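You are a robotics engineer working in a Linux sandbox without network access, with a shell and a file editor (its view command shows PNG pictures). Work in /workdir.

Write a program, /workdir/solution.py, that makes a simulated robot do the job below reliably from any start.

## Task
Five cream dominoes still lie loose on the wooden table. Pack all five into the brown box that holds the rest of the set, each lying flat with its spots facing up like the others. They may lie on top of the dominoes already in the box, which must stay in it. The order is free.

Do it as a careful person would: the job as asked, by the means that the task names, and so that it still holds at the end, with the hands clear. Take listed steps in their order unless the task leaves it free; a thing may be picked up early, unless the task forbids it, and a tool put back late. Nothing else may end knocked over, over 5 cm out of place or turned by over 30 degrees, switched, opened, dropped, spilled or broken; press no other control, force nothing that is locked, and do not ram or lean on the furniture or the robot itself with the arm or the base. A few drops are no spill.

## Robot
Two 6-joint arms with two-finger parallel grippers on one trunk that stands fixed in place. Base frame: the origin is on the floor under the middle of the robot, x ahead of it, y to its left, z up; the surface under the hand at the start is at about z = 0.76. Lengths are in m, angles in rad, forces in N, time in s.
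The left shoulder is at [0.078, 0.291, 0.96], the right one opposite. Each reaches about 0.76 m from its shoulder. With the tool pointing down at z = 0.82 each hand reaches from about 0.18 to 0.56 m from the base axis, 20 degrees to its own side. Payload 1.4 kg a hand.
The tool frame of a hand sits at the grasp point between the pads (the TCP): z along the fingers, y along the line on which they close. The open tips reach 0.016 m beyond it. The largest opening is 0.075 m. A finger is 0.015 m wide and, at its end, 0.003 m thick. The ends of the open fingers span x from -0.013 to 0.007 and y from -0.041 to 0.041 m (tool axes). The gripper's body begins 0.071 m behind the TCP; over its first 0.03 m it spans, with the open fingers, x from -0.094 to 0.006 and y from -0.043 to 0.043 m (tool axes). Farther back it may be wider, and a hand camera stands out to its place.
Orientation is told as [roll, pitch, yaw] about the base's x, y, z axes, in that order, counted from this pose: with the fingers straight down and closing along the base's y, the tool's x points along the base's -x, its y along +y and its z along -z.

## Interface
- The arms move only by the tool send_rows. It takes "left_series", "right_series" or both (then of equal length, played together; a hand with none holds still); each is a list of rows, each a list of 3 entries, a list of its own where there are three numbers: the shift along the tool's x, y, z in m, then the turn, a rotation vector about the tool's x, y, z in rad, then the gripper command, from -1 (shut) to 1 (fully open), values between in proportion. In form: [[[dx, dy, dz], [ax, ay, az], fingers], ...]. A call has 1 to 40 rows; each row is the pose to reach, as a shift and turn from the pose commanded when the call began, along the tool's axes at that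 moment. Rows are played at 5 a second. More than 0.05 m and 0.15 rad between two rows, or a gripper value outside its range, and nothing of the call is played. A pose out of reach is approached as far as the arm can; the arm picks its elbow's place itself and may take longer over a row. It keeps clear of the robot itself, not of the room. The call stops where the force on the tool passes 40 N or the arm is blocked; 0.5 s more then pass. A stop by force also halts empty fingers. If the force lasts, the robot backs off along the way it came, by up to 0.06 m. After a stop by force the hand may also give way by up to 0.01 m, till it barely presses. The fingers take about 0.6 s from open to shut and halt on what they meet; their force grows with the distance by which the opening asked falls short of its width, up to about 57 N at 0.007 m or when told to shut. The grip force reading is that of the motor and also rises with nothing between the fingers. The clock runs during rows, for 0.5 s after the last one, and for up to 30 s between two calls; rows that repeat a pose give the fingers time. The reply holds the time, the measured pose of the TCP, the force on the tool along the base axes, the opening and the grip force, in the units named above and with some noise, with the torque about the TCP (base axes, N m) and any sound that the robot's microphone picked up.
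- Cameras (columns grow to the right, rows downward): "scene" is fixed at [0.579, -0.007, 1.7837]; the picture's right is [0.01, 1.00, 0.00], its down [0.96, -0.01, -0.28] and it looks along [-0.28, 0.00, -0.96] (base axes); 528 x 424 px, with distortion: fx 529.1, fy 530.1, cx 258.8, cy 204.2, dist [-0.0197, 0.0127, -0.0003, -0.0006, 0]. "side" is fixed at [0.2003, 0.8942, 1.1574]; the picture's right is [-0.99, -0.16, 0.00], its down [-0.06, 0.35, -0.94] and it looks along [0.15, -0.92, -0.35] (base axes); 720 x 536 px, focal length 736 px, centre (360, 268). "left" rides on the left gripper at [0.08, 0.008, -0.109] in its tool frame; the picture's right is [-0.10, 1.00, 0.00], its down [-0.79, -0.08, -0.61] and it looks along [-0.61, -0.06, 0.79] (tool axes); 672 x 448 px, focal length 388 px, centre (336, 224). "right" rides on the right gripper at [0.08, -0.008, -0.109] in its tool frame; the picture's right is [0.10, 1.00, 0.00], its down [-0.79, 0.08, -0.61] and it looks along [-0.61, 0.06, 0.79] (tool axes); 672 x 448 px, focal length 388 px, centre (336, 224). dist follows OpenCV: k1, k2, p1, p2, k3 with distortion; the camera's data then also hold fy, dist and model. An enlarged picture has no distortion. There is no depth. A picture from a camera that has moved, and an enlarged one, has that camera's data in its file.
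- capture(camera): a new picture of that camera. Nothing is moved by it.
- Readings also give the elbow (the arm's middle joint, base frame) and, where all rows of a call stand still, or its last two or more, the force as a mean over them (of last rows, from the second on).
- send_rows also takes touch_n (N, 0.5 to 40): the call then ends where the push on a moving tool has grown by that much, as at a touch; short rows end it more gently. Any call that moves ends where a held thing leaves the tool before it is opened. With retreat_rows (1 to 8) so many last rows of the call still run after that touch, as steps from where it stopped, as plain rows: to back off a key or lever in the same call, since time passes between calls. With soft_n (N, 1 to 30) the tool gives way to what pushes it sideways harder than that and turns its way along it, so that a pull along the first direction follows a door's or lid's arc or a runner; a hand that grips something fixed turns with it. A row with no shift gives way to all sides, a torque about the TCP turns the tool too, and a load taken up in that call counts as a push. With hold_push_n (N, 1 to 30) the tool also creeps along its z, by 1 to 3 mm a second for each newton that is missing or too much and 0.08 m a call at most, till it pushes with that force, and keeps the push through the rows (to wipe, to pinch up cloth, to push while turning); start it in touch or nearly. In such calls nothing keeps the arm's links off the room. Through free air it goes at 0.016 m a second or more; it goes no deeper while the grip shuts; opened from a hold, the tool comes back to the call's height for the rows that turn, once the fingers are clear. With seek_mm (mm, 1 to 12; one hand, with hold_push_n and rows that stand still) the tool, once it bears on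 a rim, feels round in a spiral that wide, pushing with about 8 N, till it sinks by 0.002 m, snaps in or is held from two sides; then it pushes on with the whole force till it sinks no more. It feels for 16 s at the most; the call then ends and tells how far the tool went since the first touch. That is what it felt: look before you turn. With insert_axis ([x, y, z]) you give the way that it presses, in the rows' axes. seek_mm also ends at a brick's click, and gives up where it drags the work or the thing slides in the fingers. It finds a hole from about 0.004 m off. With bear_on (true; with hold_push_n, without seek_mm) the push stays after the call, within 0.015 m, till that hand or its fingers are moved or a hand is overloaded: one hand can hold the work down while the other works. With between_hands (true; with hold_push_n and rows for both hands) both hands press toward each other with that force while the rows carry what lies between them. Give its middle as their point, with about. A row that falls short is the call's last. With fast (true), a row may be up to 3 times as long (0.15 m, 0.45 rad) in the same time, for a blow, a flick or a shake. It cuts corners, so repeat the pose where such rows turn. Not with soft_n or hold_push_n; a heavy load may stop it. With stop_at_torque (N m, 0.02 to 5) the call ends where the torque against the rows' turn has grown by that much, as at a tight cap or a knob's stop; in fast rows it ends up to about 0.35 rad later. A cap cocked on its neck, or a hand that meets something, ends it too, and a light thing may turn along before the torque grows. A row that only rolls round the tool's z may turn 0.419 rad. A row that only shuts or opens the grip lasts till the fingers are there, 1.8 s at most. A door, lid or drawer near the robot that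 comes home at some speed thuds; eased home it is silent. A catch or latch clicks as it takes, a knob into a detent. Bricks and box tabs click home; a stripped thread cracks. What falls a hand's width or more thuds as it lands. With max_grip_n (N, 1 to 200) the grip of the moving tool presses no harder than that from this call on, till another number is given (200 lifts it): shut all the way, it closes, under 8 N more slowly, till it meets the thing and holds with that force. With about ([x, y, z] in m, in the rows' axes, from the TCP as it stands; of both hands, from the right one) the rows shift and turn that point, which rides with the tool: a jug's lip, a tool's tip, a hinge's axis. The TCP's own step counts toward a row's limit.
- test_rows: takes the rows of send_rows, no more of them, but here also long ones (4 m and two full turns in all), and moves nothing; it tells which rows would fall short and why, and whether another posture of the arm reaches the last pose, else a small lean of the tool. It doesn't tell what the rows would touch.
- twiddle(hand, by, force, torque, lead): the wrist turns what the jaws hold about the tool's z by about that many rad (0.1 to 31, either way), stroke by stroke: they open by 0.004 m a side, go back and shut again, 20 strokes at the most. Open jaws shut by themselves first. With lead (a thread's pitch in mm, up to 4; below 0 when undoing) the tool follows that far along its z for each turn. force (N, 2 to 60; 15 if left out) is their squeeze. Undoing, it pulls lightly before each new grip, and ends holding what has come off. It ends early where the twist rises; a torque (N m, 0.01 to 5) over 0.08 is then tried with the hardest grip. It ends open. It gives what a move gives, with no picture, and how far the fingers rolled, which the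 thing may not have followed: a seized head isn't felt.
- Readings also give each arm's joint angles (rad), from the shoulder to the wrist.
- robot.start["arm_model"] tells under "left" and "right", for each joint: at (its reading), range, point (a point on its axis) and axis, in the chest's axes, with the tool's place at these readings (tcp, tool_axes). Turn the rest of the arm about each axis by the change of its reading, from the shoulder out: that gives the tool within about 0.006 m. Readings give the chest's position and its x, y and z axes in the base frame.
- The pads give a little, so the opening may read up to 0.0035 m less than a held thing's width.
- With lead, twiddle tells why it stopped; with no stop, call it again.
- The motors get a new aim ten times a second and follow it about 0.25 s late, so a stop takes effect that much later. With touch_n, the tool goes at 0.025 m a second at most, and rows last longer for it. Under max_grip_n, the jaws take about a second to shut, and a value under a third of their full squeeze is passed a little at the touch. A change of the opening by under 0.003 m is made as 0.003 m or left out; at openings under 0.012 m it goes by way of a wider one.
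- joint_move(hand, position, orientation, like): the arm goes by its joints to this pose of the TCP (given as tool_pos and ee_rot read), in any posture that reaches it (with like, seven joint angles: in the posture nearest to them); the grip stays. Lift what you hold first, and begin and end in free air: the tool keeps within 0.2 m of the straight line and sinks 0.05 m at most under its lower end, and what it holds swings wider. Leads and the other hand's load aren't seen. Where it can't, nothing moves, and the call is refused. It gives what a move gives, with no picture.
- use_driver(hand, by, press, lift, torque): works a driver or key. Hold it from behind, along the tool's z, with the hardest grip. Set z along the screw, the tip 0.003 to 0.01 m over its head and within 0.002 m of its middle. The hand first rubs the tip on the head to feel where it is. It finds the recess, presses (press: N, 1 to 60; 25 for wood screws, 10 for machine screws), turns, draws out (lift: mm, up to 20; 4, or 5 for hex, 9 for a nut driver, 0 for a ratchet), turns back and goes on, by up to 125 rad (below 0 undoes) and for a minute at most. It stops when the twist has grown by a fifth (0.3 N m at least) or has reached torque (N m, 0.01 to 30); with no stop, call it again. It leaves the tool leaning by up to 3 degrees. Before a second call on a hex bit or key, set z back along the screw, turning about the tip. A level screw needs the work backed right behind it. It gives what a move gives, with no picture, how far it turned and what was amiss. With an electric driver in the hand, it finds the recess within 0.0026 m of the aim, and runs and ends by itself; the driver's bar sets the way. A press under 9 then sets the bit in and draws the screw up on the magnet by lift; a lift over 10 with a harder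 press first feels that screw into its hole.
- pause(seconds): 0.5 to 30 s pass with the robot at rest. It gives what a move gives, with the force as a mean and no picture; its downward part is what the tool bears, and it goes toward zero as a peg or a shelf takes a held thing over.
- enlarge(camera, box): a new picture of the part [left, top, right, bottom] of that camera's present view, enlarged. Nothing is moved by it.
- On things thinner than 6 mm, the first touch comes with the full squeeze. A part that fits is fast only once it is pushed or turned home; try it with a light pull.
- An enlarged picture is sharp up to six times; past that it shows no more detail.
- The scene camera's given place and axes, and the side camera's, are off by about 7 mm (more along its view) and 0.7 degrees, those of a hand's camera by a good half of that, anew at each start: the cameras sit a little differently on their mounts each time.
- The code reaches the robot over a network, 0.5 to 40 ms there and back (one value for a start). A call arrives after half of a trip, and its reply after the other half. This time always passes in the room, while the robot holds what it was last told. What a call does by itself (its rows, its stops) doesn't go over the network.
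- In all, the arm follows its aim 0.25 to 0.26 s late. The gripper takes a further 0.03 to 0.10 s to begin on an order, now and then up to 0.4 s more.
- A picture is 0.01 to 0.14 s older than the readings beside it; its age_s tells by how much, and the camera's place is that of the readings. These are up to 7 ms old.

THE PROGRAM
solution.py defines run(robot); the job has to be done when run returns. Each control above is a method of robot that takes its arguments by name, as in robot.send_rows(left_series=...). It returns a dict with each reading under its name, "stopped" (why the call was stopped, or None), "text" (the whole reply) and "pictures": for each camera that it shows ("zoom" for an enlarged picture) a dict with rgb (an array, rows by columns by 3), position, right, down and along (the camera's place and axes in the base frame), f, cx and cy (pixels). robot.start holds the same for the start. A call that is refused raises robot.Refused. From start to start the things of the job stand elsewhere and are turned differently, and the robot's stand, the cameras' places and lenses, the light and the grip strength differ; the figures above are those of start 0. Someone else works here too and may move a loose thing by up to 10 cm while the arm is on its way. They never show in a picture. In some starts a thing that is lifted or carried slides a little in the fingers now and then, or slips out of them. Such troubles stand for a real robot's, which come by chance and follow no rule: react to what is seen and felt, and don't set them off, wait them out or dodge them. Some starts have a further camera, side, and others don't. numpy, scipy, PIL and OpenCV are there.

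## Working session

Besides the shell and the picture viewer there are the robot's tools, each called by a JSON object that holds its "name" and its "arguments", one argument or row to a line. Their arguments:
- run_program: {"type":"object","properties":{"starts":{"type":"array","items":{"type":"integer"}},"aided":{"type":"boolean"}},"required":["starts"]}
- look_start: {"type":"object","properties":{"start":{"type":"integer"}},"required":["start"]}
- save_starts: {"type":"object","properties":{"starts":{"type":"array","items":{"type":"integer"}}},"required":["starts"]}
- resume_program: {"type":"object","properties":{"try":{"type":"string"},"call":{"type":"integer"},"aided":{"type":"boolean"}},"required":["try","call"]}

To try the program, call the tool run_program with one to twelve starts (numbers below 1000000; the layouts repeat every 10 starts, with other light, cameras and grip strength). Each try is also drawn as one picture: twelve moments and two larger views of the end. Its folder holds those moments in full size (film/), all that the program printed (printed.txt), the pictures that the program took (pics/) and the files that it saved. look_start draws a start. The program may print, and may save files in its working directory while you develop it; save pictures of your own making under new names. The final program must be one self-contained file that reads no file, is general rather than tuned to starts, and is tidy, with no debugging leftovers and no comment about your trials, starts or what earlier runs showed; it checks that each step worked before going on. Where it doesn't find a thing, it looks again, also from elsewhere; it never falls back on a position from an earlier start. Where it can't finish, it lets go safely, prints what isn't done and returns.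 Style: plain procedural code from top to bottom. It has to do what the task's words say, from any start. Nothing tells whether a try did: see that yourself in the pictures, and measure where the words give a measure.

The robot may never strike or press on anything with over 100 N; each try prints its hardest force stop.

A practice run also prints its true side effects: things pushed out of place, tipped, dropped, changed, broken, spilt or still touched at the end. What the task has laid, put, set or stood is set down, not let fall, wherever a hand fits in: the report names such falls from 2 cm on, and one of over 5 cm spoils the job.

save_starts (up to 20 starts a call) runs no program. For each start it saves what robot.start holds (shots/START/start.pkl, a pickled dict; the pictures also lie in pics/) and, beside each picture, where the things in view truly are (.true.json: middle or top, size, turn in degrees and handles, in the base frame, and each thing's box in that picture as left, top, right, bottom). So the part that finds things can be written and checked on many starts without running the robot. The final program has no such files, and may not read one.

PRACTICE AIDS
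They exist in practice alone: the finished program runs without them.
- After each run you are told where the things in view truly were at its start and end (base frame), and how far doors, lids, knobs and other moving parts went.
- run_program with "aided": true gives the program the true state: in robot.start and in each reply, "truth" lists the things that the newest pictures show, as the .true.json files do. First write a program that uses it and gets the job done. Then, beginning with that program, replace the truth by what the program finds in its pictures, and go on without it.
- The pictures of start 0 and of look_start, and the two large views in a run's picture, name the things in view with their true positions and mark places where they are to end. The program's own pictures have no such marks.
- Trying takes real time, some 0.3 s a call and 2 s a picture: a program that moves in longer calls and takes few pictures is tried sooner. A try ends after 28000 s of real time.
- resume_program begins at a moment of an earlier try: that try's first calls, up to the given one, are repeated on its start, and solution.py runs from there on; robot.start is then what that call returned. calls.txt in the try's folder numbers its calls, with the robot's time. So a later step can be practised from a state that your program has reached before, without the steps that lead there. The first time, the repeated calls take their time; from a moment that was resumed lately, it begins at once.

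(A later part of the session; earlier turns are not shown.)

{"name": "run_program", "arguments": {
  "starts": [40,41,42,43,44,45,46,47,48,49]
}}

```text
start 40: the program ran to its end; ended at 295 s after 189 calls; force stops 0; side effects: none; picture: runs/023_start40/film.png
truly, at the start (base frame, m): double nine domino middle [0.292, -0.307, 0.765], turned -77.0 degrees; domino box top [0.369, 0.031, 0.764], turned -80.0 degrees; nine six domino middle [0.521, -0.163, 0.765], turned -122.0 degrees; six three domino middle [0.536, 0.132, 0.765], turned 149.0 degrees; eight three domino middle [0.413, 0.37, 0.765], turned -47.0 degrees; eight one domino middle [0.351, 0.235, 0.765], turned 89.0 degrees; double five domino middle [0.367, 0.14, 0.779], turned -80.0 degrees; seven blank domino middle [0.334, 0.134, 0.779], turned -80.0 degrees; double one domino middle [0.368, 0.14, 0.769], turned -80.0 degrees; seven six domino middle [0.3, 0.128, 0.779], turned -80.0 degrees; four two domino middle [0.334, 0.134, 0.769], turned -80.0 degrees; five one domino middle [0.401, 0.146, 0.769], turned -80.0 degrees; nine two domino middle [0.301, 0.128, 0.769], turned -80.0 degrees; nine seven domino middle [0.337, -0.084, 0.779], turned -80.0 degrees; four blank domino middle [0.376, 0.087, 0.779], turned -80.0 degrees; four three domino middle [0.343, 0.082, 0.779], turned -80.0 degrees
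truly, at the end (base frame, m): double nine domino middle [0.395, -0.018, 0.789], turned 100.0 degrees; domino box top [0.369, 0.031, 0.764], turned -80.0 degrees; nine six domino middle [0.373, -0.081, 0.789], turned -80.0 degrees; six three domino middle [0.328, -0.035, 0.789], turned 102.0 degrees; eight three domino middle [0.375, 0.087, 0.789], turned -80.0 degrees; eight one domino middle [0.352, 0.028, 0.789], turned 100.0 degrees
294#189 All five dominoes are packed.

start 41: the program ran to its end; ended at 289 s after 178 calls; force stops 0; side effects: none; picture: runs/023_start41/film.png
truly, at the start (base frame, m): double nine domino middle [0.286, -0.291, 0.765], turned 75.0 degrees; domino box top [0.348, 0.048, 0.764], turned 41.0 degrees; nine six domino middle [0.413, -0.304, 0.765], turned 108.0 degrees; six three domino middle [0.6, -0.02, 0.765], turned 161.0 degrees; eight three domino middle [0.41, 0.404, 0.765], turned -59.0 degrees; eight one domino middle [0.331, 0.393, 0.765], turned 144.0 degrees; seven six domino middle [0.301, -0.061, 0.779], turned 41.0 degrees; nine two domino middle [0.3, -0.061, 0.769], turned 41.0 degrees; seven blank domino middle [0.278, -0.035, 0.779], turned 41.0 degrees; eight five domino middle [0.341, -0.026, 0.779], turned 41.0 degrees; four two domino middle [0.278, -0.036, 0.769], turned 41.0 degrees; double four domino middle [0.341, -0.026, 0.769], turned 41.0 degrees; four three domino middle [0.318, -0.001, 0.779], turned 41.0 degrees; double five domino middle [0.256, -0.011, 0.779], turned 41.0 degrees; eight two domino middle [0.318, -0.001, 0.769], turned 41.0 degrees; double one domino middle [0.255, -0.01, 0.769], turned 41.0 degrees
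truly, at the end (base frame, m): double nine domino middle [0.295, 0.025, 0.789], turned 41.0 degrees; domino box top [0.348, 0.048, 0.764], turned 41.0 degrees; nine six domino middle [0.36, 0.038, 0.789], turned -139.0 degrees; six three domino middle [0.341, -0.025, 0.789], turned -139.0 degrees; eight three domino middle [0.378, 0.097, 0.789], turned 41.0 degrees; eight one domino middle [0.442, 0.107, 0.789], turned -139.0 degrees
287#178 All five dominoes are packed.

start 42: the program ran to its end; ended at 297 s after 192 calls; force stops 0; side effects: none; picture: runs/023_start42/film.png
truly, at the start (base frame, m): double nine domino middle [0.321, -0.281, 0.765], turned 63.0 degrees; domino box top [0.404, 0.083, 0.764], turned -88.0 degrees; nine six domino middle [0.582, -0.114, 0.765], turned -51.0 degrees; six three domino middle [0.573, 0.089, 0.765], turned -125.0 degrees; eight three domino middle [0.504, 0.277, 0.765], turned -40.0 degrees; eight one domino middle [0.314, 0.431, 0.765], turned -23.0 degrees; seven six domino middle [0.349, 0.189, 0.779], turned -88.0 degrees; seven blank domino middle [0.384, 0.19, 0.779], turned -88.0 degrees; nine two domino middle [0.35, 0.189, 0.769], turned -88.0 degrees; eight five domino middle [0.351, 0.136, 0.779], turned -88.0 degrees; double five domino middle [0.417, 0.192, 0.779], turned -88.0 degrees; four two domino middle [0.383, 0.19, 0.769], turned -88.0 degrees; four three domino middle [0.385, 0.137, 0.779], turned -88.0 degrees; double four domino middle [0.351, 0.135, 0.769], turned -88.0 degrees; eight two domino middle [0.385, 0.137, 0.769], turned -88.0 degrees; four blank domino middle [0.419, 0.138, 0.779], turned -88.0 degrees
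truly, at the end (base frame, m): double nine domino middle [0.354, 0.027, 0.789], turned 92.0 degrees; domino box top [0.404, 0.083, 0.764], turned -88.0 degrees; nine six domino middle [0.35, 0.136, 0.789], turned -88.0 degrees; six three domino middle [0.419, 0.136, 0.789], turned -89.0 degrees; eight three domino middle [0.423, 0.029, 0.789], turned -88.0 degrees; eight one domino middle [0.391, -0.028, 0.789], turned -88.0 degrees; seven six domino middle [0.349, 0.189, 0.779], turned -88.0 degrees; seven blank domino middle [0.384, 0.19, 0.779], turned -88.0 degrees; four two domino middle [0.383, 0.19, 0.769], turned -88.0 degrees
295#192 All five dominoes are packed.

start 43: the program ran to its end; ended at 312 s after 221 calls; force stops 0; side effects: domino tipped; picture: runs/023_start43/film.png
truly, at the start (base frame, m): double nine domino middle [0.383, -0.364, 0.765], turned 163.0 degrees; domino box top [0.404, -0.019, 0.764], turned -51.0 degrees; nine six domino middle [0.476, -0.345, 0.765], turned -17.0 degrees; six three domino middle [0.656, -0.008, 0.765], turned -8.0 degrees; eight three domino middle [0.374, 0.312, 0.765], turned 92.0 degrees; eight one domino middle [0.289, 0.297, 0.765], turned 8.0 degrees; seven six domino middle [0.296, 0.032, 0.779], turned -51.0 degrees; seven blank domino middle [0.323, 0.054, 0.779], turned -51.0 degrees; double five domino middle [0.349, 0.075, 0.779], turned -51.0 degrees; nine two domino middle [0.297, 0.033, 0.769], turned -51.0 degrees; four two domino middle [0.323, 0.054, 0.769], turned -51.0 degrees; double one domino middle [0.349, 0.076, 0.769], turned -51.0 degrees; eight five domino middle [0.33, -0.009, 0.779], turned -51.0 degrees; four three domino middle [0.356, 0.012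, 0.779], turned -51.0 degrees; four blank domino middle [0.383, 0.034, 0.779], turned -51.0 degrees; five one domino middle [0.375, 0.097, 0.769], turned -51.0 degrees
truly, at the end (base frame, m): double nine domino middle [0.457, -0.115, 0.789], turned 128.0 degrees; domino box top [0.402, -0.02, 0.764], turned -52.0 degrees; nine six domino middle [0.333, 0.054, 0.789], turned -137.0 degrees; six three domino middle [0.399, -0.097, 0.789], turned -50.0 degrees; eight three domino middle [0.294, -0.005, 0.776], turned 129.0 degrees; eight one domino middle [0.359, 0.1, 0.784], turned -51.0 degrees
312#221 All five dominoes are packed.

start 44: the program ran to its end; ended at 474 s after 287 calls; force stops 0; side effects: none; picture: runs/023_start44/film.png
truly, at the start (base frame, m): double nine domino middle [0.417, -0.194, 0.765], turned -116.0 degrees; domino box top [0.415, 0.048, 0.764], turned 57.0 degrees; nine six domino middle [0.563, -0.281, 0.765], turned 25.0 degrees; six three domino middle [0.65, -0.131, 0.765], turned 174.0 degrees; eight three domino middle [0.453, 0.317, 0.765], turned 119.0 degrees; eight one domino middle [0.352, 0.371, 0.765], turned -113.0 degrees; seven six domino middle [0.4, -0.07, 0.779], turned 57.0 degrees; seven blank domino middle [0.371, -0.051, 0.779], turned 57.0 degrees; nine two domino middle [0.399, -0.07, 0.769], turned 57.0 degrees; four two domino middle [0.371, -0.052, 0.769], turned 57.0 degrees; double five domino middle [0.343, -0.034, 0.779], turned 57.0 degrees; double one domino middle [0.342, -0.033, 0.769], turned 57.0 degrees; eight five domino middle [0.428, -0.025, 0.779], turned 57.0 degrees; four three domino middle [0.4, -0.007, 0.779], turned 57.0 degrees; five one domino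 middle [0.313, -0.015, 0.769], turned 57.0 degrees; nine three domino middle [0.372, 0.076, 0.769], turned 57.0 degrees
truly, at the end (base frame, m): double nine domino middle [0.371, 0.012, 0.789], turned -123.0 degrees; domino box top [0.415, 0.048, 0.764], turned 57.0 degrees; nine six domino middle [0.373, -0.05, 0.789], turned 57.0 degrees; six three domino middle [0.486, 0.129, 0.789], turned -123.0 degrees; eight three domino middle [0.43, 0.038, 0.789], turned 57.0 degrees; eight one domino middle [0.433, 0.105, 0.789], turned -123.0 degrees
75#45 Setback: the domino has gone
472#287 All five dominoes are packed.

start 45: the program ran to its end; ended at 324 s after 232 calls; force stops 0; side effects: none; picture: runs/023_start45/film.png
truly, at the start (base frame, m): double nine domino middle [0.28, -0.122, 0.765], turned -124.0 degrees; domino box top [0.41, 0.077, 0.764], turned -89.0 degrees; nine six domino middle [0.555, -0.192, 0.765], turned 91.0 degrees; six three domino middle [0.563, 0.115, 0.765], turned -150.0 degrees; eight three domino middle [0.33, 0.392, 0.765], turned -17.0 degrees; eight one domino middle [0.338, 0.292, 0.765], turned 98.0 degrees; seven six domino middle [0.357, 0.184, 0.779], turned -89.0 degrees; seven blank domino middle [0.392, 0.184, 0.779], turned -89.0 degrees; nine two domino middle [0.358, 0.184, 0.769], turned -89.0 degrees; four two domino middle [0.391, 0.185, 0.769], turned -89.0 degrees; double five domino middle [0.425, 0.185, 0.779], turned -89.0 degrees; double one domino middle [0.426, 0.185, 0.769], turned -89.0 degrees; eight five domino middle [0.358, 0.131, 0.779], turned -89.0 degrees; four three domino middle [0.392, 0.131, 0.779], turned -89.0 degrees; double four domino middle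 [0.358, 0.13, 0.769], turned -89.0 degrees; five one domino middle [0.46, 0.186, 0.769], turned -89.0 degrees
truly, at the end (base frame, m): double nine domino middle [0.397, -0.03, 0.789], turned -89.0 degrees; domino box top [0.41, 0.077, 0.764], turned -89.0 degrees; nine six domino middle [0.359, 0.024, 0.789], turned 91.0 degrees; six three domino middle [0.358, 0.133, 0.789], turned 91.0 degrees; eight three domino middle [0.393, 0.184, 0.789], turned -89.0 degrees; eight one domino middle [0.395, 0.077, 0.789], turned 91.0 degrees
62#41 Setback: the domino has gone
321#232 All five dominoes are packed.

start 46: the program ran to its end; ended at 288 s after 182 calls; force stops 0; side effects: none; picture: runs/023_start46/film.png
truly, at the start (base frame, m): double nine domino middle [0.272, -0.285, 0.765], turned -104.0 degrees; domino box top [0.432, -0.024, 0.764], turned 73.0 degrees; nine six domino middle [0.438, -0.285, 0.765], turned 158.0 degrees; six three domino middle [0.598, -0.09, 0.765], turned 7.0 degrees; eight three domino middle [0.49, 0.248, 0.765], turned 10.0 degrees; eight one domino middle [0.269, 0.323, 0.765], turned 11.0 degrees; double five domino middle [0.385, -0.122, 0.779], turned 73.0 degrees; five one domino middle [0.351, -0.112, 0.769], turned 73.0 degrees; nine one domino middle [0.414, 0.094, 0.769], turned 73.0 degrees; double one domino middle [0.384, -0.122, 0.769], turned 73.0 degrees; seven blank domino middle [0.417, -0.132, 0.779], turned 73.0 degrees; four blank domino middle [0.4, -0.071, 0.779], turned 73.0 degrees; double six domino middle [0.399, 0.043, 0.769], turned 73.0 degrees; three blank domino middle [0.367, -0.06, 0.769], turned 73.0 degrees; four two domino middle [0.417, -0.132, 0.769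], turned 73.0 degrees; double three domino middle [0.431, 0.032, 0.779], turned 73.0 degrees
truly, at the end (base frame, m): double nine domino middle [0.431, -0.082, 0.789], turned -107.0 degrees; domino box top [0.432, -0.024, 0.764], turned 73.0 degrees; nine six domino middle [0.383, -0.121, 0.789], turned -107.0 degrees; six three domino middle [0.496, 0.015, 0.789], turned 73.0 degrees; eight three domino middle [0.432, 0.032, 0.789], turned -107.0 degrees; eight one domino middle [0.481, 0.074, 0.789], turned -107.0 degrees
287#182 All five dominoes are packed.

start 47: the program ran to its end; ended at 259 s after 175 calls; force stops 0; side effects: none; picture: runs/023_start47/film.png
truly, at the start (base frame, m): double nine domino middle [0.289, -0.164, 0.765], turned -3.0 degrees; domino box top [0.351, 0.069, 0.764], turned -148.0 degrees; nine six domino middle [0.496, -0.177, 0.765], turned 54.0 degrees; six three domino middle [0.593, 0.097, 0.765], turned 131.0 degrees; eight three domino middle [0.367, 0.274, 0.765], turned -2.0 degrees; eight one domino middle [0.384, 0.366, 0.765], turned 155.0 degrees; nine one domino middle [0.286, -0.032, 0.769], turned -148.0 degrees; double six domino middle [0.332, -0.003, 0.769], turned -148.0 degrees; eight blank domino middle [0.269, -0.003, 0.769], turned -148.0 degrees; double three domino middle [0.315, 0.026, 0.779], turned -148.0 degrees; five three domino middle [0.314, 0.026, 0.769], turned -148.0 degrees; nine four domino middle [0.25, 0.026, 0.779], turned -148.0 degrees; nine three domino middle [0.378, 0.026, 0.769], turned -148.0 degrees; eight six domino middle [0.25, 0.026, 0.769], turned -148.0 degrees; six five domino middle [0.296, 0.055, 0.779], turned -148.0 degrees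; eight four domino middle [0.36, 0.054, 0.779], turned -148.0 degrees
truly, at the end (base frame, m): double nine domino middle [0.314, 0.026, 0.789], turned 32.0 degrees; domino box top [0.351, 0.069, 0.764], turned -148.0 degrees; nine six domino middle [0.248, 0.025, 0.789], turned 32.0 degrees; six three domino middle [0.416, 0.168, 0.789], turned -149.0 degrees; eight three domino middle [0.451, 0.111, 0.789], turned 32.0 degrees; eight one domino middle [0.388, 0.111, 0.789], turned -148.0 degrees
258#175 All five dominoes are packed.

start 48: the program ran to its end; ended at 313 s after 228 calls; force stops 0; side effects: none; picture: runs/023_start48/film.png
truly, at the start (base frame, m): double nine domino middle [0.314, -0.221, 0.765], turned -28.0 degrees; domino box top [0.547, 0.048, 0.764], turned 14.0 degrees; nine six domino middle [0.398, -0.294, 0.765], turned -164.0 degrees; six three domino middle [0.568, -0.142, 0.765], turned 169.0 degrees; eight three domino middle [0.478, 0.363, 0.765], turned 102.0 degrees; eight one domino middle [0.322, 0.254, 0.765], turned 124.0 degrees; five one domino middle [0.43, 0.072, 0.769], turned 14.0 degrees; double five domino middle [0.438, 0.039, 0.779], turned 14.0 degrees; seven six domino middle [0.454, -0.027, 0.779], turned 14.0 degrees; double one domino middle [0.438, 0.039, 0.769], turned 14.0 degrees; nine two domino middle [0.454, -0.027, 0.769], turned 14.0 degrees; three blank domino middle [0.483, 0.085, 0.769], turned 14.0 degrees; seven blank domino middle [0.446, 0.007, 0.779], turned 14.0 degrees; four two domino middle [0.446, 0.006, 0.769], turned 14.0 degrees; four blank domino middle [0.49, 0.051, 0.779], turned 14.0 degrees; five four domino middle [0.491, 0.052, 0.769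], turned 14.0 degrees
truly, at the end (base frame, m): double nine domino middle [0.597, 0.079, 0.789], turned 14.0 degrees; domino box top [0.547, 0.048, 0.764], turned 14.0 degrees; nine six domino middle [0.454, -0.027, 0.789], turned -166.0 degrees; six three domino middle [0.556, -0.002, 0.789], turned -166.0 degrees; eight three domino middle [0.501, 0.018, 0.789], turned -166.0 degrees; eight one domino middle [0.437, 0.04, 0.789], turned -167.0 degrees
310#228 All five dominoes are packed.

start 49: the program ran to its end; ended at 287 s after 193 calls; force stops 0; side effects: none; picture: runs/023_start49/film.png
truly, at the start (base frame, m): double nine domino middle [0.336, -0.395, 0.765], turned 156.0 degrees; domino box top [0.386, 0.016, 0.764], turned 11.0 degrees; nine six domino middle [0.328, -0.303, 0.765], turned 6.0 degrees; six three domino middle [0.532, -0.18, 0.765], turned -67.0 degrees; eight three domino middle [0.519, 0.2, 0.765], turned -136.0 degrees; eight one domino middle [0.24, 0.226, 0.765], turned -122.0 degrees; double five domino middle [0.277, 0.011, 0.779], turned 11.0 degrees; five one domino middle [0.27, 0.045, 0.769], turned 11.0 degrees; four blank domino middle [0.33, 0.022, 0.779], turned 11.0 degrees; double one domino middle [0.277, 0.012, 0.769], turned 11.0 degrees; seven blank domino middle [0.284, -0.022, 0.779], turned 11.0 degrees; three blank domino middle [0.323, 0.056, 0.769], turned 11.0 degrees; five four domino middle [0.33, 0.022, 0.769], turned 11.0 degrees; four three domino middle [0.336, -0.012, 0.779], turned 11.0 degrees; four two domino middle [0.284, -0.022, 0.769], turned 11.0 degrees; seven six domino middle [0.291, -0.055, 0.779], turned 11.0 degrees
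truly, at the end (base frame, m): double nine domino middle [0.277, 0.012, 0.789], turned -169.0 degrees; domino box top [0.386, 0.016, 0.764], turned 11.0 degrees; nine six domino middle [0.382, 0.034, 0.789], turned 12.0 degrees; six three domino middle [0.334, -0.01, 0.789], turned 11.0 degrees; eight three domino middle [0.289, -0.052, 0.789], turned -168.0 degrees; eight one domino middle [0.395, -0.034, 0.789], turned -169.0 degrees
139#88 Setback: the domino has gone
286#193 All five dominoes are packed.
```

```bash
cd /workdir/dev && cat src/b_vision.py src/c_survey.py
```

```text
# ---------------------------------------------------------------- reading spots

PIXEL = 0.0004
SITES = np.array([[half * LENGTH / 4 + i * SPOT_STEP, j * SPOT_STEP]
                  for half in (-1, 1) for i in (-1, 0, 1) for j in (-1, 0, 1)])
BARE = np.array([[side * x, y] for side in (-1, 1) for x in (0.0018, 0.009, 0.016, 0.0232)
                 for y in (-0.0106, -0.0034, 0.0034, 0.0106)])


def camera_pose(picture):
    axes = np.array([picture["right"], picture["down"], picture["along"]]).T
    return pose(Rotation.from_matrix(axes).as_matrix(), picture["position"])


def project(picture, points):
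    """Pixels of points that are given in the camera's frame."""
    depth = np.maximum(points[..., 2], 1e-3)
    x, y = points[..., 0] / depth, points[..., 1] / depth
    k1, k2, p1, p2, k3 = picture.get("dist", np.zeros(5))
    r2 = np.minimum(x * x + y * y, 2)
    gain = 1 + r2 * (k1 + r2 * (k2 + r2 * k3))
    x, y = x * gain + 2 * p1 * x * y + p2 * (r2 + 2 * x * x), y * gain + p1 * (r2 + 2 * y * y) + 2 * p2 * x * y
    return np.stack([picture["cx"] + picture["f"] * x, picture["cy"] + picture.get("fy", picture["f"]) * y], -1)


def top_view(picture, plane, half, pixel=PIXEL):
    """The picture redrawn as seen square on to a plane, which is given in the camera's frame."""
    line = np.arange(-int(half / pixel), int(half / pixel) + 1) * pixel
    uv = project(picture, apply(plane, on_plane(np.stack(np.meshgrid(line, line), -1)))).astype(np.float32) - 0.5
    return cv2.remap(picture["rgb"].astype(np.float32), uv[..., 0], uv[..., 1], cv2.INTER_LINEAR)


def sample(view, points):
    middle = (len(view) - 1) / 2
    return ndimage.map_coordinates(view, [points[..., 1] / PIXEL + middle, points[..., 0] / PIXEL + middle], order=1)


def blur(view, sigma):
    return cv2.GaussianBlur(view, (0, 0), sigma)


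def redness(view):
    return (view[..., 0] - view[..., 1]) / (view[..., 0] + view[..., 1] + 1)


def find_spots(view):
    """Middles and contrasts of the round dark spots on cream ground in a top view."""
    grey = view.mean(2)
    soft = np.log(blur(grey, 1.3) + 5)
    ring = 0.0035 * np.array([[math.cos(a), math.sin(a)] for a in np.arange(16) * math.pi / 8])
    around = np.min([np.roll(soft, np.round(step / PIXEL).astype(int), (0, 1)) for step in ring], 0)
    depth = blur(around - soft, 1.0)
    rows, columns = np.nonzero((depth > 0.02) & (depth == cv2.dilate(depth, np.ones((11, 11)))) & (around > math.log(30)))
    spots = (np.stack([columns, rows], 1) - (len(view) - 1) / 2) * PIXEL
    spots = spots[sample(blur(redness(view), 1.5), spots[:, None] + ring).mean(1) < 0.085]
    disc = np.array(list(itertools.product(range(-8, 9), repeat=2))) * PIXEL
    disc = disc[np.hypot(*disc.T) < 0.0033]
    core = np.hypot(*disc.T) < 0.0014
    ring_to_disc = np.c_[np.ones(len(disc)), disc] @ np.linalg.pinv(np.c_[np.ones(len(ring)), ring])
    for _ in range(4):
        ground = sample(grey, spots[:, None] + ring) @ ring_to_disc.T
        dark = 1 - sample(grey, spots[:, None] + disc) / np.maximum(ground, 1)
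        contrast = np.maximum(dark[:, core].mean(1), 1e-3)
        weight = np.clip((dark / contrast[:, None] - 0.25) * 2, 0, 1) + 1e-6
        spots = spots + weight @ disc / weight.sum(1)[:, None]
    radius = np.sqrt(weight.sum(1) / math.pi) * PIXEL
    spread = np.sqrt(2 * (weight @ (disc ** 2).sum(1)) / weight.sum(1))
    good = (radius > 0.0016) & (radius < 0.0031) & (spread < 1.1 * radius) & (contrast > 0.025)
    return spots[good], contrast[good]


def fit_lattice(tree, guess):
    """Fit a face's lattice of sites to the spots: its affine map, the sites hit and their spots."""
    sites, lattice = np.c_[SITES, np.ones(len(SITES))], guess
    for tolerance in (0.0022, 0.0022, 0.001):
        gap, nearest = tree.query(sites @ lattice)
        hit = gap < tolerance
        if hit.sum() < 3:
            return None
        used = sites[hit]
        lattice = guess + np.linalg.solve(used.T @ used + np.diag([4e-6, 4e-6, 0]),
                                          used.T @ (tree.data[nearest[hit]] - used @ guess))
    return lattice, hit, nearest[hit]


def read_faces(picture, plane, half):
    """The spotted faces that lie near a plane, which is given in the camera's frame."""
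    view = top_view(picture, plane, half)
    spots, contrast = find_spots(view)
    if len(spots) < 3:
        return []
    tree, bright, found = cKDTree(spots), blur(view[..., 1:].mean(2), 1.0), {}
    for (i, j), quarter in itertools.product(tree.query_pairs(0.0235), range(4)):
        # Any half with two spots or more has a pair in opposite corners.
        along = complex(*spots[j] - spots[i]) * 1j ** quarter / (2 * SPOT_STEP * (1 + 1j))
        if abs(along) < 0.8:
            continue
        axes = np.array([[along.real, along.imag], [-along.imag, along.real]])
        fit = fit_lattice(tree, np.vstack([axes, (spots[i] + spots[j]) / 2 + axes[0] * LENGTH / 4]))
        if fit is None:
            continue
        lattice, hit, used = fit
        inside = (np.abs((spots - lattice[2]) @ np.linalg.inv(lattice[:2])) < [0.024, 0.0115]).all(1)
        stray = contrast[inside].sum() - contrast[used].sum()
        halves = hit.reshape(2, 9)
        whole = (halves == halves[:, ::-1]).all()
        # Two patterns in the right places vouch for a face, even in a finger's shadow. Else it must be evenly cream.
        sure = halves.any(1).all() and (whole or len(used) >= 7)
        ground = sample(bright, BARE @ lattice[:2] + lattice[2])
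        stain = np.clip((0.35 if sure else 0.88) - ground / (np.percentile(ground, 75) + 1), 0, 0.4).sum()
        long, short = np.linalg.svd(lattice[:2], compute_uv=False)
        strength = np.median(contrast[used])
        if stray < 0.5 * strength and stain < 2.5 and long < 1.3 * short and (len(used) >= 5 or strength > 0.2):
            yaw = math.atan2(lattice[0, 1] - lattice[1, 0], lattice[0, 0] + lattice[1, 1])
            found[frozenset(used), *np.round(lattice[2] / 0.004)] = (len(used) - 3 * stain - 3 * (not whole), used, {
                "name": tuple(sorted(halves.sum(1).tolist(), reverse=True)), "whole": whole,
                "sites": SITES[hit] @ [1, 1j], "rays": apply(plane, on_plane(spots[used])),
                "pose": plane @ level_pose(*lattice[2], 0, yaw)})
    faces, taken = [], set()
    for score, used, face in sorted(found.values(), key=lambda entry: -entry[0]):
        if score > 1.5 and taken.isdisjoint(used) and np.std(lay_out(face, fit_axes([face], plane))[1]) < 0.0002:
            taken.update(used)
            faces.append(face)
    return faces


def lay_out(face, axes):
    """Where a face must be if it lies square to these axes, and how far its spots are from their sites."""
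    rays, sites = face["rays"] @ axes, face["sites"]
    seen = (rays[:, 0] + 1j * rays[:, 1]) / -rays[:, 2]
    scale = np.vdot(sites - sites.mean(), seen) / np.vdot(sites - sites.mean(), sites)
    middle = (seen - scale * sites).mean()
    where = pose(axes @ rot([0, 0, np.angle(scale)]), axes @ [middle.real, middle.imag, -1] / abs(scale))
    return where, (seen - scale * sites - middle) / abs(scale)


def fit_axes(faces, plane):
    """The axes, near those of the plane, to which these faces lie square."""
    def misfit(tilt):
        rest = np.concatenate([lay_out(face, plane[:3, :3] @ rot([*tilt, 0]))[1] for face in faces]) / 0.0001
        return np.r_[rest.real, rest.imag, tilt / 0.06]

    return plane[:3, :3] @ rot([*least_squares(misfit, np.zeros(2), loss="cauchy").x, 0])


def fit_face(face, plane):
    """The pose of one face in the camera's frame."""
    return lay_out(face, fit_axes([face], plane))[0]


# ---------------------------------------------------------------- the hand camera's mount

def hand_picture(arm):
    return arm["robot"].capture(camera=arm["hand"])["pictures"][arm["hand"]]


def fingertip_pixel(warmth, column, row):
    """The apex of a finger's dark outline near this pixel, if it stands against even ground."""
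    window = warmth[row - 45:row + 60, column - 50:column + 51]
    dark, light = np.percentile(window[-25:], 10), np.percentile(window, 60)
    labels = ndimage.label(window < (dark + light) / 2)[0]
    if light < dark + 25 or not labels[-1].any():
        return None
    finger = labels == np.bincount(labels[-1][labels[-1] > 0]).argmax()
    widths = finger.sum(1)
    top = np.argmax(widths >= 3)
    if not (6 <= top < 80 and 6 <= widths[top + 6] <= 18 and 14 <= widths[top + 22] <= 40):
        return None
    middle = np.nonzero(finger[top + 2:top + 7])[1].mean()
    x = round(middle)
    ground = window[top - 6:top - 2, max(x - 6, 0):x + 7]
    if ground.min() < dark + 0.7 * (ground.max() - dark):
        return None
    edge = window[top - 3:top + 5, x - 1:x + 2].mean(1)
    above = np.clip((edge - edge[-1]) / (edge[0] - edge[-1]), 0, 1).sum()
    return column - 50 + middle + 0.5, row - 45 + top - 3 + above


def calibrate_mount(arm):
    """Find where the hand camera truly sits, from the open fingertips seen against the table."""
    mount, warmth, shifts = arm["mount"], -np.inf, []
    spread = np.array([0, FULL_OPENING + 0.003, 0])
    for reach, turn in ((0.3, -0.1), (0.33, 0.1), (0.38, 0), (0.28, 0.25), (0.42, 0.15), (0.42, -0.15), (0.26, 0)):
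        turn *= arm["side"]
        spot = arm["base"] + [reach * math.cos(turn), reach * math.sin(turn), -0.04]
        glide(arm, joints_for(arm, pose(hand_axes(turn, 0, 0, 0), spot)), 0.045)
        picture = hand_picture(arm)
        colours = blur(picture["rgb"].astype(np.float32), 0.7)
        warmth = np.maximum(warmth, colours[..., 0] - 0.5 * colours[..., 2])
        expected = project(picture, apply(inv(mount), [TIP_AS_SEEN - spread / 2, TIP_AS_SEEN + spread / 2]))
        tips = [fingertip_pixel(warmth, *pixel) for pixel in expected.astype(int)]
        if None in tips:
            continue
        rays = np.c_[(np.array(tips) - [picture["cx"], picture["cy"]]) / picture["f"], [1, 1]] @ mount[:3, :3].T
        depths = np.linalg.lstsq(np.c_[-rays[0], rays[1]], spread, rcond=None)[0]
        shifts.append(TIP_AS_SEEN - mount[:3, 3] - depths @ rays / 2)
        if len(shifts) > 1 and np.linalg.norm(shifts[-1] - shifts[-2]) < 0.0007:
            break
    if shifts and np.linalg.norm(shifts[-1]) < 0.02:
        arm["mount"] = pose(mount[:3, :3], mount[:3, 3] + shifts[-1])


# ---------------------------------------------------------------- surveying the table

def pale_mask(view, pixel):
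    """Where a top view is cream and lighter than its surroundings, and how dark the spots in it are."""
    light = np.log(blur(view[..., 1:].mean(2), 0.7) + 10)
    filled = cv2.morphologyEx(light, cv2.MORPH_CLOSE, np.ones((int(0.004 / pixel) * 2 + 1,) * 2))
    disc = cv2.getStructuringElement(cv2.MORPH_ELLIPSE, (int(0.024 / pixel) * 2 + 1,) * 2)
    return (cv2.morphologyEx(filled, cv2.MORPH_TOPHAT, disc) > 0.2) & (blur(redness(view), 0.7) < 0.07), filled - light


def pale_patches(view, pixel):
    """Middle, yaw and sides of the cream patches that lie on the wood in a top view."""
    labels, count = ndimage.label(ndimage.binary_opening(pale_mask(view, pixel)[0], iterations=round(0.002 / pixel)))
    wood, patches = blur(redness(view), 1.0) > 0.07, []
    for label in range(1, count + 1):
        patch = labels == label
        if not 2e-4 < patch.sum() * pixel ** 2 < 4e-3:
            continue
        distance = ndimage.distance_transform_edt(~patch) * pixel
        if wood[(distance > 0.005) & (distance < 0.015)].mean() > 0.4:
            middle, sides, angle = cv2.minAreaRect(cv2.findNonZero(patch.astype(np.uint8)))
            yaw = math.radians(angle if sides[0] > sides[1] else angle + 90)
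            patches.append((level_pose(*(np.array(middle) - (len(view) - 1) / 2) * pixel, 0, yaw),
                            (np.sort(sides)[::-1] + 1) * pixel))
    return patches


def close_view(robot, overview, place, half):
    """An enlarged scene picture of the square around a place, and that place in the camera's frame."""
    square = apply(inv(camera_pose(overview)) @ place, on_plane(list(itertools.product((-half, half), repeat=2))))
    pixels, (rows, columns) = project(overview, square), overview["rgb"].shape[:2]
    low = np.clip(pixels.min(0), 0, [columns - 30, rows - 30])
    high = np.clip(pixels.max(0), low + 30, [columns, rows])
    picture = robot.enlarge(camera="scene", box=np.r_[low, high].astype(int).tolist())["pictures"]["zoom"]
    return picture, inv(camera_pose(picture)) @ place


def faces_around(picture, plane, half):
    """The faces in a fixed camera's picture, taken to lie in the given plane."""
    faces = read_faces(picture, plane, half)
    for face in faces:
        face["pose"] = camera_pose(picture) @ face["pose"]
    return faces


def box_around(picture, faces):
    """The pose of the box, from the way its faces lie and from the cream that fills it evenly."""
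    yaws = np.array([yaw_of(face["pose"]) for face in faces])
    agree = np.abs(np.sin(yaws[:, None] - yaws)) < 0.08
    yaw = np.angle(np.exp(2j * yaws[agree[agree.sum(1).argmax()]]).sum()) / 2
    frame, pixel = level_pose(*np.median([face["pose"][:2, 3] for face in faces], 0), LAYER, yaw), 0.001
    view = blur(top_view(picture, inv(camera_pose(picture)) @ frame, 0.26, pixel), 0.7)
    pale = np.where(redness(view) < 0.07, view.mean(2), 0)
    cream = ndimage.binary_closing(pale > 0.6 * np.percentile(pale[210:-210, 210:-210], 85), np.ones((7, 7)))
    cover = blur(cv2.blur(np.float32(cream), (2 * np.round(BOX_FILL / pixel).astype(int) + 1).tolist()), 2)
    return frame @ level_pose(*(np.array(cv2.minMaxLoc(cover)[3]) - (len(view) - 1) / 2) * pixel, 0)


def levelled(picture, plane, faces):
    """A hand picture with its camera's tilt and height set right by faces of the top layer, and that layer."""
    axes = fit_axes(faces, plane)
    layer = pose(axes, axes @ np.median([lay_out(face, axes)[0][:3, 3] @ axes for face in faces], 0))
    camera = level_pose(*(camera_pose(picture) @ layer)[:2, 3], LAYER) @ inv(layer)
    return {**picture, **dict(zip(("right", "down", "along", "position"), camera[:3].T))}, layer


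def find_box(robot, arms, overview, places):
    """The pose of the box and the faces around it: near one of these places, or else as a hand sees it from high up."""
    for place in places:
        for _ in range(3):
            picture, plane = close_view(robot, overview, place, 0.19)
            faces = faces_around(picture, plane, 0.19)
            if len(faces) <= TO_PACK:
                break
            box = box_around(picture, faces)
            if apart(box, place) < 0.04:
                return box, faces
            place = level_pose(*box[:3, 3])
    for arm, x in itertools.product(arms, (0.33, 0.42)):
        glide(arm, joints_for(arm, pose(DOWN, [x, 0.03 * arm["side"], 0.96])), 0.045)
        picture = hand_picture(arm)
        park(arm)
        plane = inv(camera_pose(picture)) @ level_pose(x + 0.05, 0, LAYER)
        faces = read_faces(picture, plane, 0.25)
        if len(faces) > TO_PACK:
            picture, plane = levelled(picture, plane, faces)
            faces = faces_around(picture, plane, 0.25)
        if len(faces) > 2 * TO_PACK:
            return box_around(picture, faces), faces
    raise Setback("the box is not to be seen")


def in_box(world, place, margin=0.0):
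    return (np.abs(apply(inv(world["box"]), place[:3, 3])[:2]) < BOX_INSIDE + margin).all()


def note_cell(world, name, where, checked):
    """Add a face of the set to the map, if it lies in line with the box and its place is free."""
    in_line = abs(math.sin(yaw_of(where) - yaw_of(world["box"]))) < 0.1
    if in_line and all(apart(cell["pose"], where) > 0.02 or not cell["checked"] for cell in world["cells"].values()):
        world["cells"].setdefault(name, {"name": name, "pose": where, "checked": checked})


def map_box(world, box, faces):
    """Renew the box's pose and the map of the faces in it. Heights come from the hand cameras."""
    if world["box"] is not None:
        box = turned_like(box, world["box"])
        for known in [*world["cells"].values(), *world["ours"].values()]:
            known["pose"] = box @ inv(world["box"]) @ known["pose"]
    world["box"] = box
    for face in faces:
        name, where = face["name"], face["pose"]
        if not face["whole"] or not in_box(world, where, BOX_WALL):
            continue
        if name in world["names"]:
            if name not in world["ours"] or apart(world["ours"][name]["pose"], where) > 0.012:
                world["ours"][name] = {"name": name, "pose": where @ level_pose(0, 0, THICK), "checked": False}
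        elif name in world["cells"] and apart(world["cells"][name]["pose"], where) < 0.015:
            world["cells"][name]["pose"] = level_pose(*where[:2, 3], world["cells"][name]["pose"][2, 3], yaw_of(where))
        else:
            note_cell(world, name, where, False)


def survey(robot, arms, world):
    """Find the box, where spots are densest, and the loose dominoes with the scene camera."""
    overview = robot.capture(camera="scene")["pictures"]["scene"]
    middle, pixel = level_pose(0.45, 0, TABLE + THICK), 0.002
    view = top_view(overview, inv(camera_pose(overview)) @ middle, 0.66, pixel)
    pale, spots = pale_mask(view, pixel)
    density = blur(ndimage.binary_closing(pale, iterations=3) * spots, 0.05 / pixel)
    peaks = np.argwhere((density > 0) & (density == ndimage.maximum_filter(density, 41)))
    peaks = (peaks[np.argsort(-density[tuple(peaks.T)])[:3], ::-1] - (len(view) - 1) / 2) * pixel
    box, faces = find_box(robot, arms, overview, [middle @ level_pose(*peak, LAYER - TABLE - THICK) for peak in peaks])
    if world["box"] is not None and apart(box, world["box"]) > 0.01:
        # The errors were measured against the box, so they are void once it has moved.
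        for arm in arms:
            arm["errors"] = []
    map_box(world, box, faces)
    earlier, world["loose"] = world["loose"], []
    for patch, _ in pale_patches(view, pixel):
        place = middle @ patch
        if in_box(world, place, 0.003) or not 0.17 < place[0, 3] < 0.9:
            continue
        same = [domino for domino in earlier if domino["name"] and apart(domino["pose"], place) < 0.003
                and abs(math.sin(yaw_of(domino["pose"]) - yaw_of(place))) < 0.08]
        for domino in same or identify(*close_view(robot, overview, place, 0.07)):
            note_loose(world, domino)


def note_loose(world, domino):
    if not in_box(world, domino["pose"], BOX_WALL) and all(apart(domino["pose"], other["pose"]) > 0.01 for other in world["loose"]):
        world["loose"].append(domino)
        world["ours"].pop(domino["name"], None)


def identify(picture, plane):
    """The dominoes in the middle of an enlarged picture. One whose spots don't show has no name."""
    place = camera_pose(picture) @ plane
    faces = [face for face in faces_around(picture, plane, 0.07) if apart(face["pose"], place) < 0.04]
    if faces:
        return [{"name": face["name"] if face["whole"] else None, "pose": face["pose"]} for face in faces]
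    return [{"name": None, "pose": place @ patch} for patch, sides in pale_patches(top_view(picture, plane, 0.07, 0.001), 0.001)
            if math.hypot(*patch[:2, 3]) < 0.02 and abs(sides[0] - LENGTH) < 0.009 and sides[1] < WIDTH + 0.009]


# ---------------------------------------------------------------- looking with the hand

def look_at(arm, domino, search):
    """Look at a domino with the hand camera, and tell whether it is "there", "moved", "gone" or "unclear".

    A small difference from where it should show is the arm's error; a large one is the domino's.
    """
    tool, picture, known = true_pose(arm), hand_picture(arm), domino["pose"]
    camera = tool @ arm["mount"]
    plane = inv(camera) @ known
    faces = [face for face in read_faces(picture, plane, search + 0.04) if len(face["sites"]) >= 5]
    for face in faces:
        face["pose"] = turned_like(camera @ fit_face(face, plane), known)
    faces = [face for face in faces if face["name"] == domino["name"] or apart(face["pose"], known) < 0.025]
    if not faces:
        view = blur(top_view(picture, plane, LENGTH / 2, 0.001)[14:-14], 1.0)
        return "unclear" if ((redness(view) < 0.07) & (view.mean(2) > 90)).mean() > 0.25 else "gone"
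    face = min(faces, key=lambda face: apart(face["pose"], known))
    if face["whole"] and len(face["sites"]) > sum(domino["name"] or ()):
        domino["name"] = face["name"]
    seen = face["pose"]
    change = inv(known) @ seen
    moved = apart(seen, known) > min(search, 0.025) or abs(yaw_of(change)) > 0.15 or tilt_of(change) > 0.15
    if moved:
        on_table = tilt_of(seen) < 0.15 and seen[2, 3] < TABLE + 1.8 * THICK
        domino["pose"] = level_pose(*seen[:2, 3], TABLE + THICK, yaw_of(seen)) if on_table else seen
    note_true_pose(arm, domino["pose"] @ inv(seen) @ tool, domino["pose"])
    return "moved" if moved else "there"


def look_at_held(arm, picture, load):
    """Renew the pose of the held domino in the tool's frame. Returns whether its face was seen."""
    for swing in (0, 0.35, -0.35):
        plane = inv(arm["mount"]) @ pose(rot([0, swing, 0]) @ load["pose"][:3, :3], load["pose"][:3, 3])
        for face in read_faces(picture, plane, 0.05):
            seen = turned_like(arm["mount"] @ fit_face(face, plane), load["pose"])
            shift = np.linalg.norm(seen[:3, 3] - load["pose"][:3, 3])
            between_pads = abs(seen[1, 3]) < 0.005 and np.abs(seen[1, :2]).max() > 0.99
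            named = face["whole"] and face["name"] == load["name"]
            if between_pads and len(face["sites"]) >= 6 and shift < (0.04 if named else 0.008):
                load["pose"] = seen
                return True
    return False


def pair_with_map(world, faces, camera):
    """Faces in a hand picture with their entries in the map: by name or, if part hidden, by place."""
    marks = [*world["cells"].values(), *(world["ours"][name] for name in world["ours"] if is_packed(world, name))]
    pairs = []
    for face, mark in itertools.product(faces, marks):
        seen = camera @ face["pose"]
        named = face["whole"] and face["name"] == mark["name"]
        placed = mark["checked"] and len(face["sites"]) >= 6 and apart(seen, mark["pose"]) < 0.01
        covered = any(other is not mark and apart(other["pose"], mark["pose"]) < 0.02
                      and other["pose"][2, 3] > mark["pose"][2, 3] for other in marks)
        if (named or placed and not covered) and abs(math.sin(yaw_of(seen) - yaw_of(mark["pose"]))) < (0.4 if named else 0.08):
            pairs.append((face, mark))
    return pairs


def on_a_layer(seen):
    """The pose of a face that lies level, at the height of its layer; None if it is between layers."""
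    height = LAYER + THICK * round((seen[2, 3] - LAYER) / THICK)
    return level_pose(*seen[:2, 3], height, yaw_of(seen)) if abs(seen[2, 3] - height) < 0.003 else None


def look_in_box(arm, world, picture, place, held=None):
    """Find the true hand from the faces in the box around a place, and note how those lie.

    Returns whether enough of them showed.
    """
    tool = true_pose(arm)
    plane = inv(tool @ arm["mount"]) @ level_pose(*place[:2, 3], LAYER)
    faces = [face for face in read_faces(picture, plane, 0.16) if face["name"] != held]
    pairs = pair_with_map(world, faces, tool @ arm["mount"])
    if not pairs:
        return False
    axes = fit_axes([face for face, _ in pairs], plane)
    upright = Rotation.align_vectors([0, 0, 1], (tool @ arm["mount"])[:3, :3] @ axes[:, 2])[0].as_matrix()
    tool = pose(upright @ tool[:3, :3], tool[:3, 3])
    seen = np.array([turned_like(tool @ arm["mount"] @ lay_out(face, axes)[0], mark["pose"]) for face, mark in pairs])
    mapped = np.array([mark["pose"] for _, mark in pairs])
    turn = np.median([yaw_of(inv(a) @ b) for a, b in zip(seen, mapped)])
    shifts = mapped[:, :3, 3] - seen[:, :3, 3] @ rot([0, 0, turn]).T
    agree = np.linalg.norm((shifts - np.median(shifts, 0))[:, :2], axis=1) < 0.005
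    known = agree & [mark["checked"] for _, mark in pairs]
    laid_out = [tool @ arm["mount"] @ lay_out(face, axes)[0] for face in faces if face["name"] not in world["names"]]
    heights = np.sort([where[2, 3] for where in laid_out if in_box(world, where, 0.02)])
    if known.any() and sum(len(face["sites"]) for (face, _), good in zip(pairs, agree) if good) >= 10:
        lift = np.median(shifts[known, 2])
    elif agree.sum() >= 4 and len(heights) >= 7:
        lift = LAYER - np.median(heights[np.abs(heights - heights[-2]) < 0.004])
    else:
        return False
    correction = level_pose(*np.median(shifts[agree, :2], 0), lift, turn)
    note_true_pose(arm, correction @ tool, place)

    for (face, mark), where, good in zip(pairs, correction @ seen, agree):
        if good and not mark["checked"] and on_a_layer(where) is not None:
            mark["pose"][2, 3], mark["checked"] = on_a_layer(where)[2, 3], True
    camera = correction @ tool @ arm["mount"]
    for face in faces:
        alone, level = camera @ fit_face(face, plane), on_a_layer(camera @ lay_out(face, axes)[0])
        flat = level is not None and tilt_of(alone) < 0.06
        if not face["whole"] or not in_box(world, alone, BOX_WALL):
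            continue
        if face["name"] in world["names"]:
            world["ours"][face["name"]] = {"name": face["name"], "pose": level if flat else alone, "checked": True}
        elif flat and level[2, 3] <= LAYER:
            note_cell(world, face["name"], level, True)
    return True


def is_packed(world, name):
    """Whether a hand camera has seen this domino lie flat, spots up, inside the box."""
    domino = world["ours"][name]
    return (domino["checked"] and tilt_of(domino["pose"]) < 0.06 and domino["pose"][2, 3] < RIM + 0.004
            and all(in_box(world, level_pose(*corner), 0.003) for corner in corners(domino["pose"])))
```

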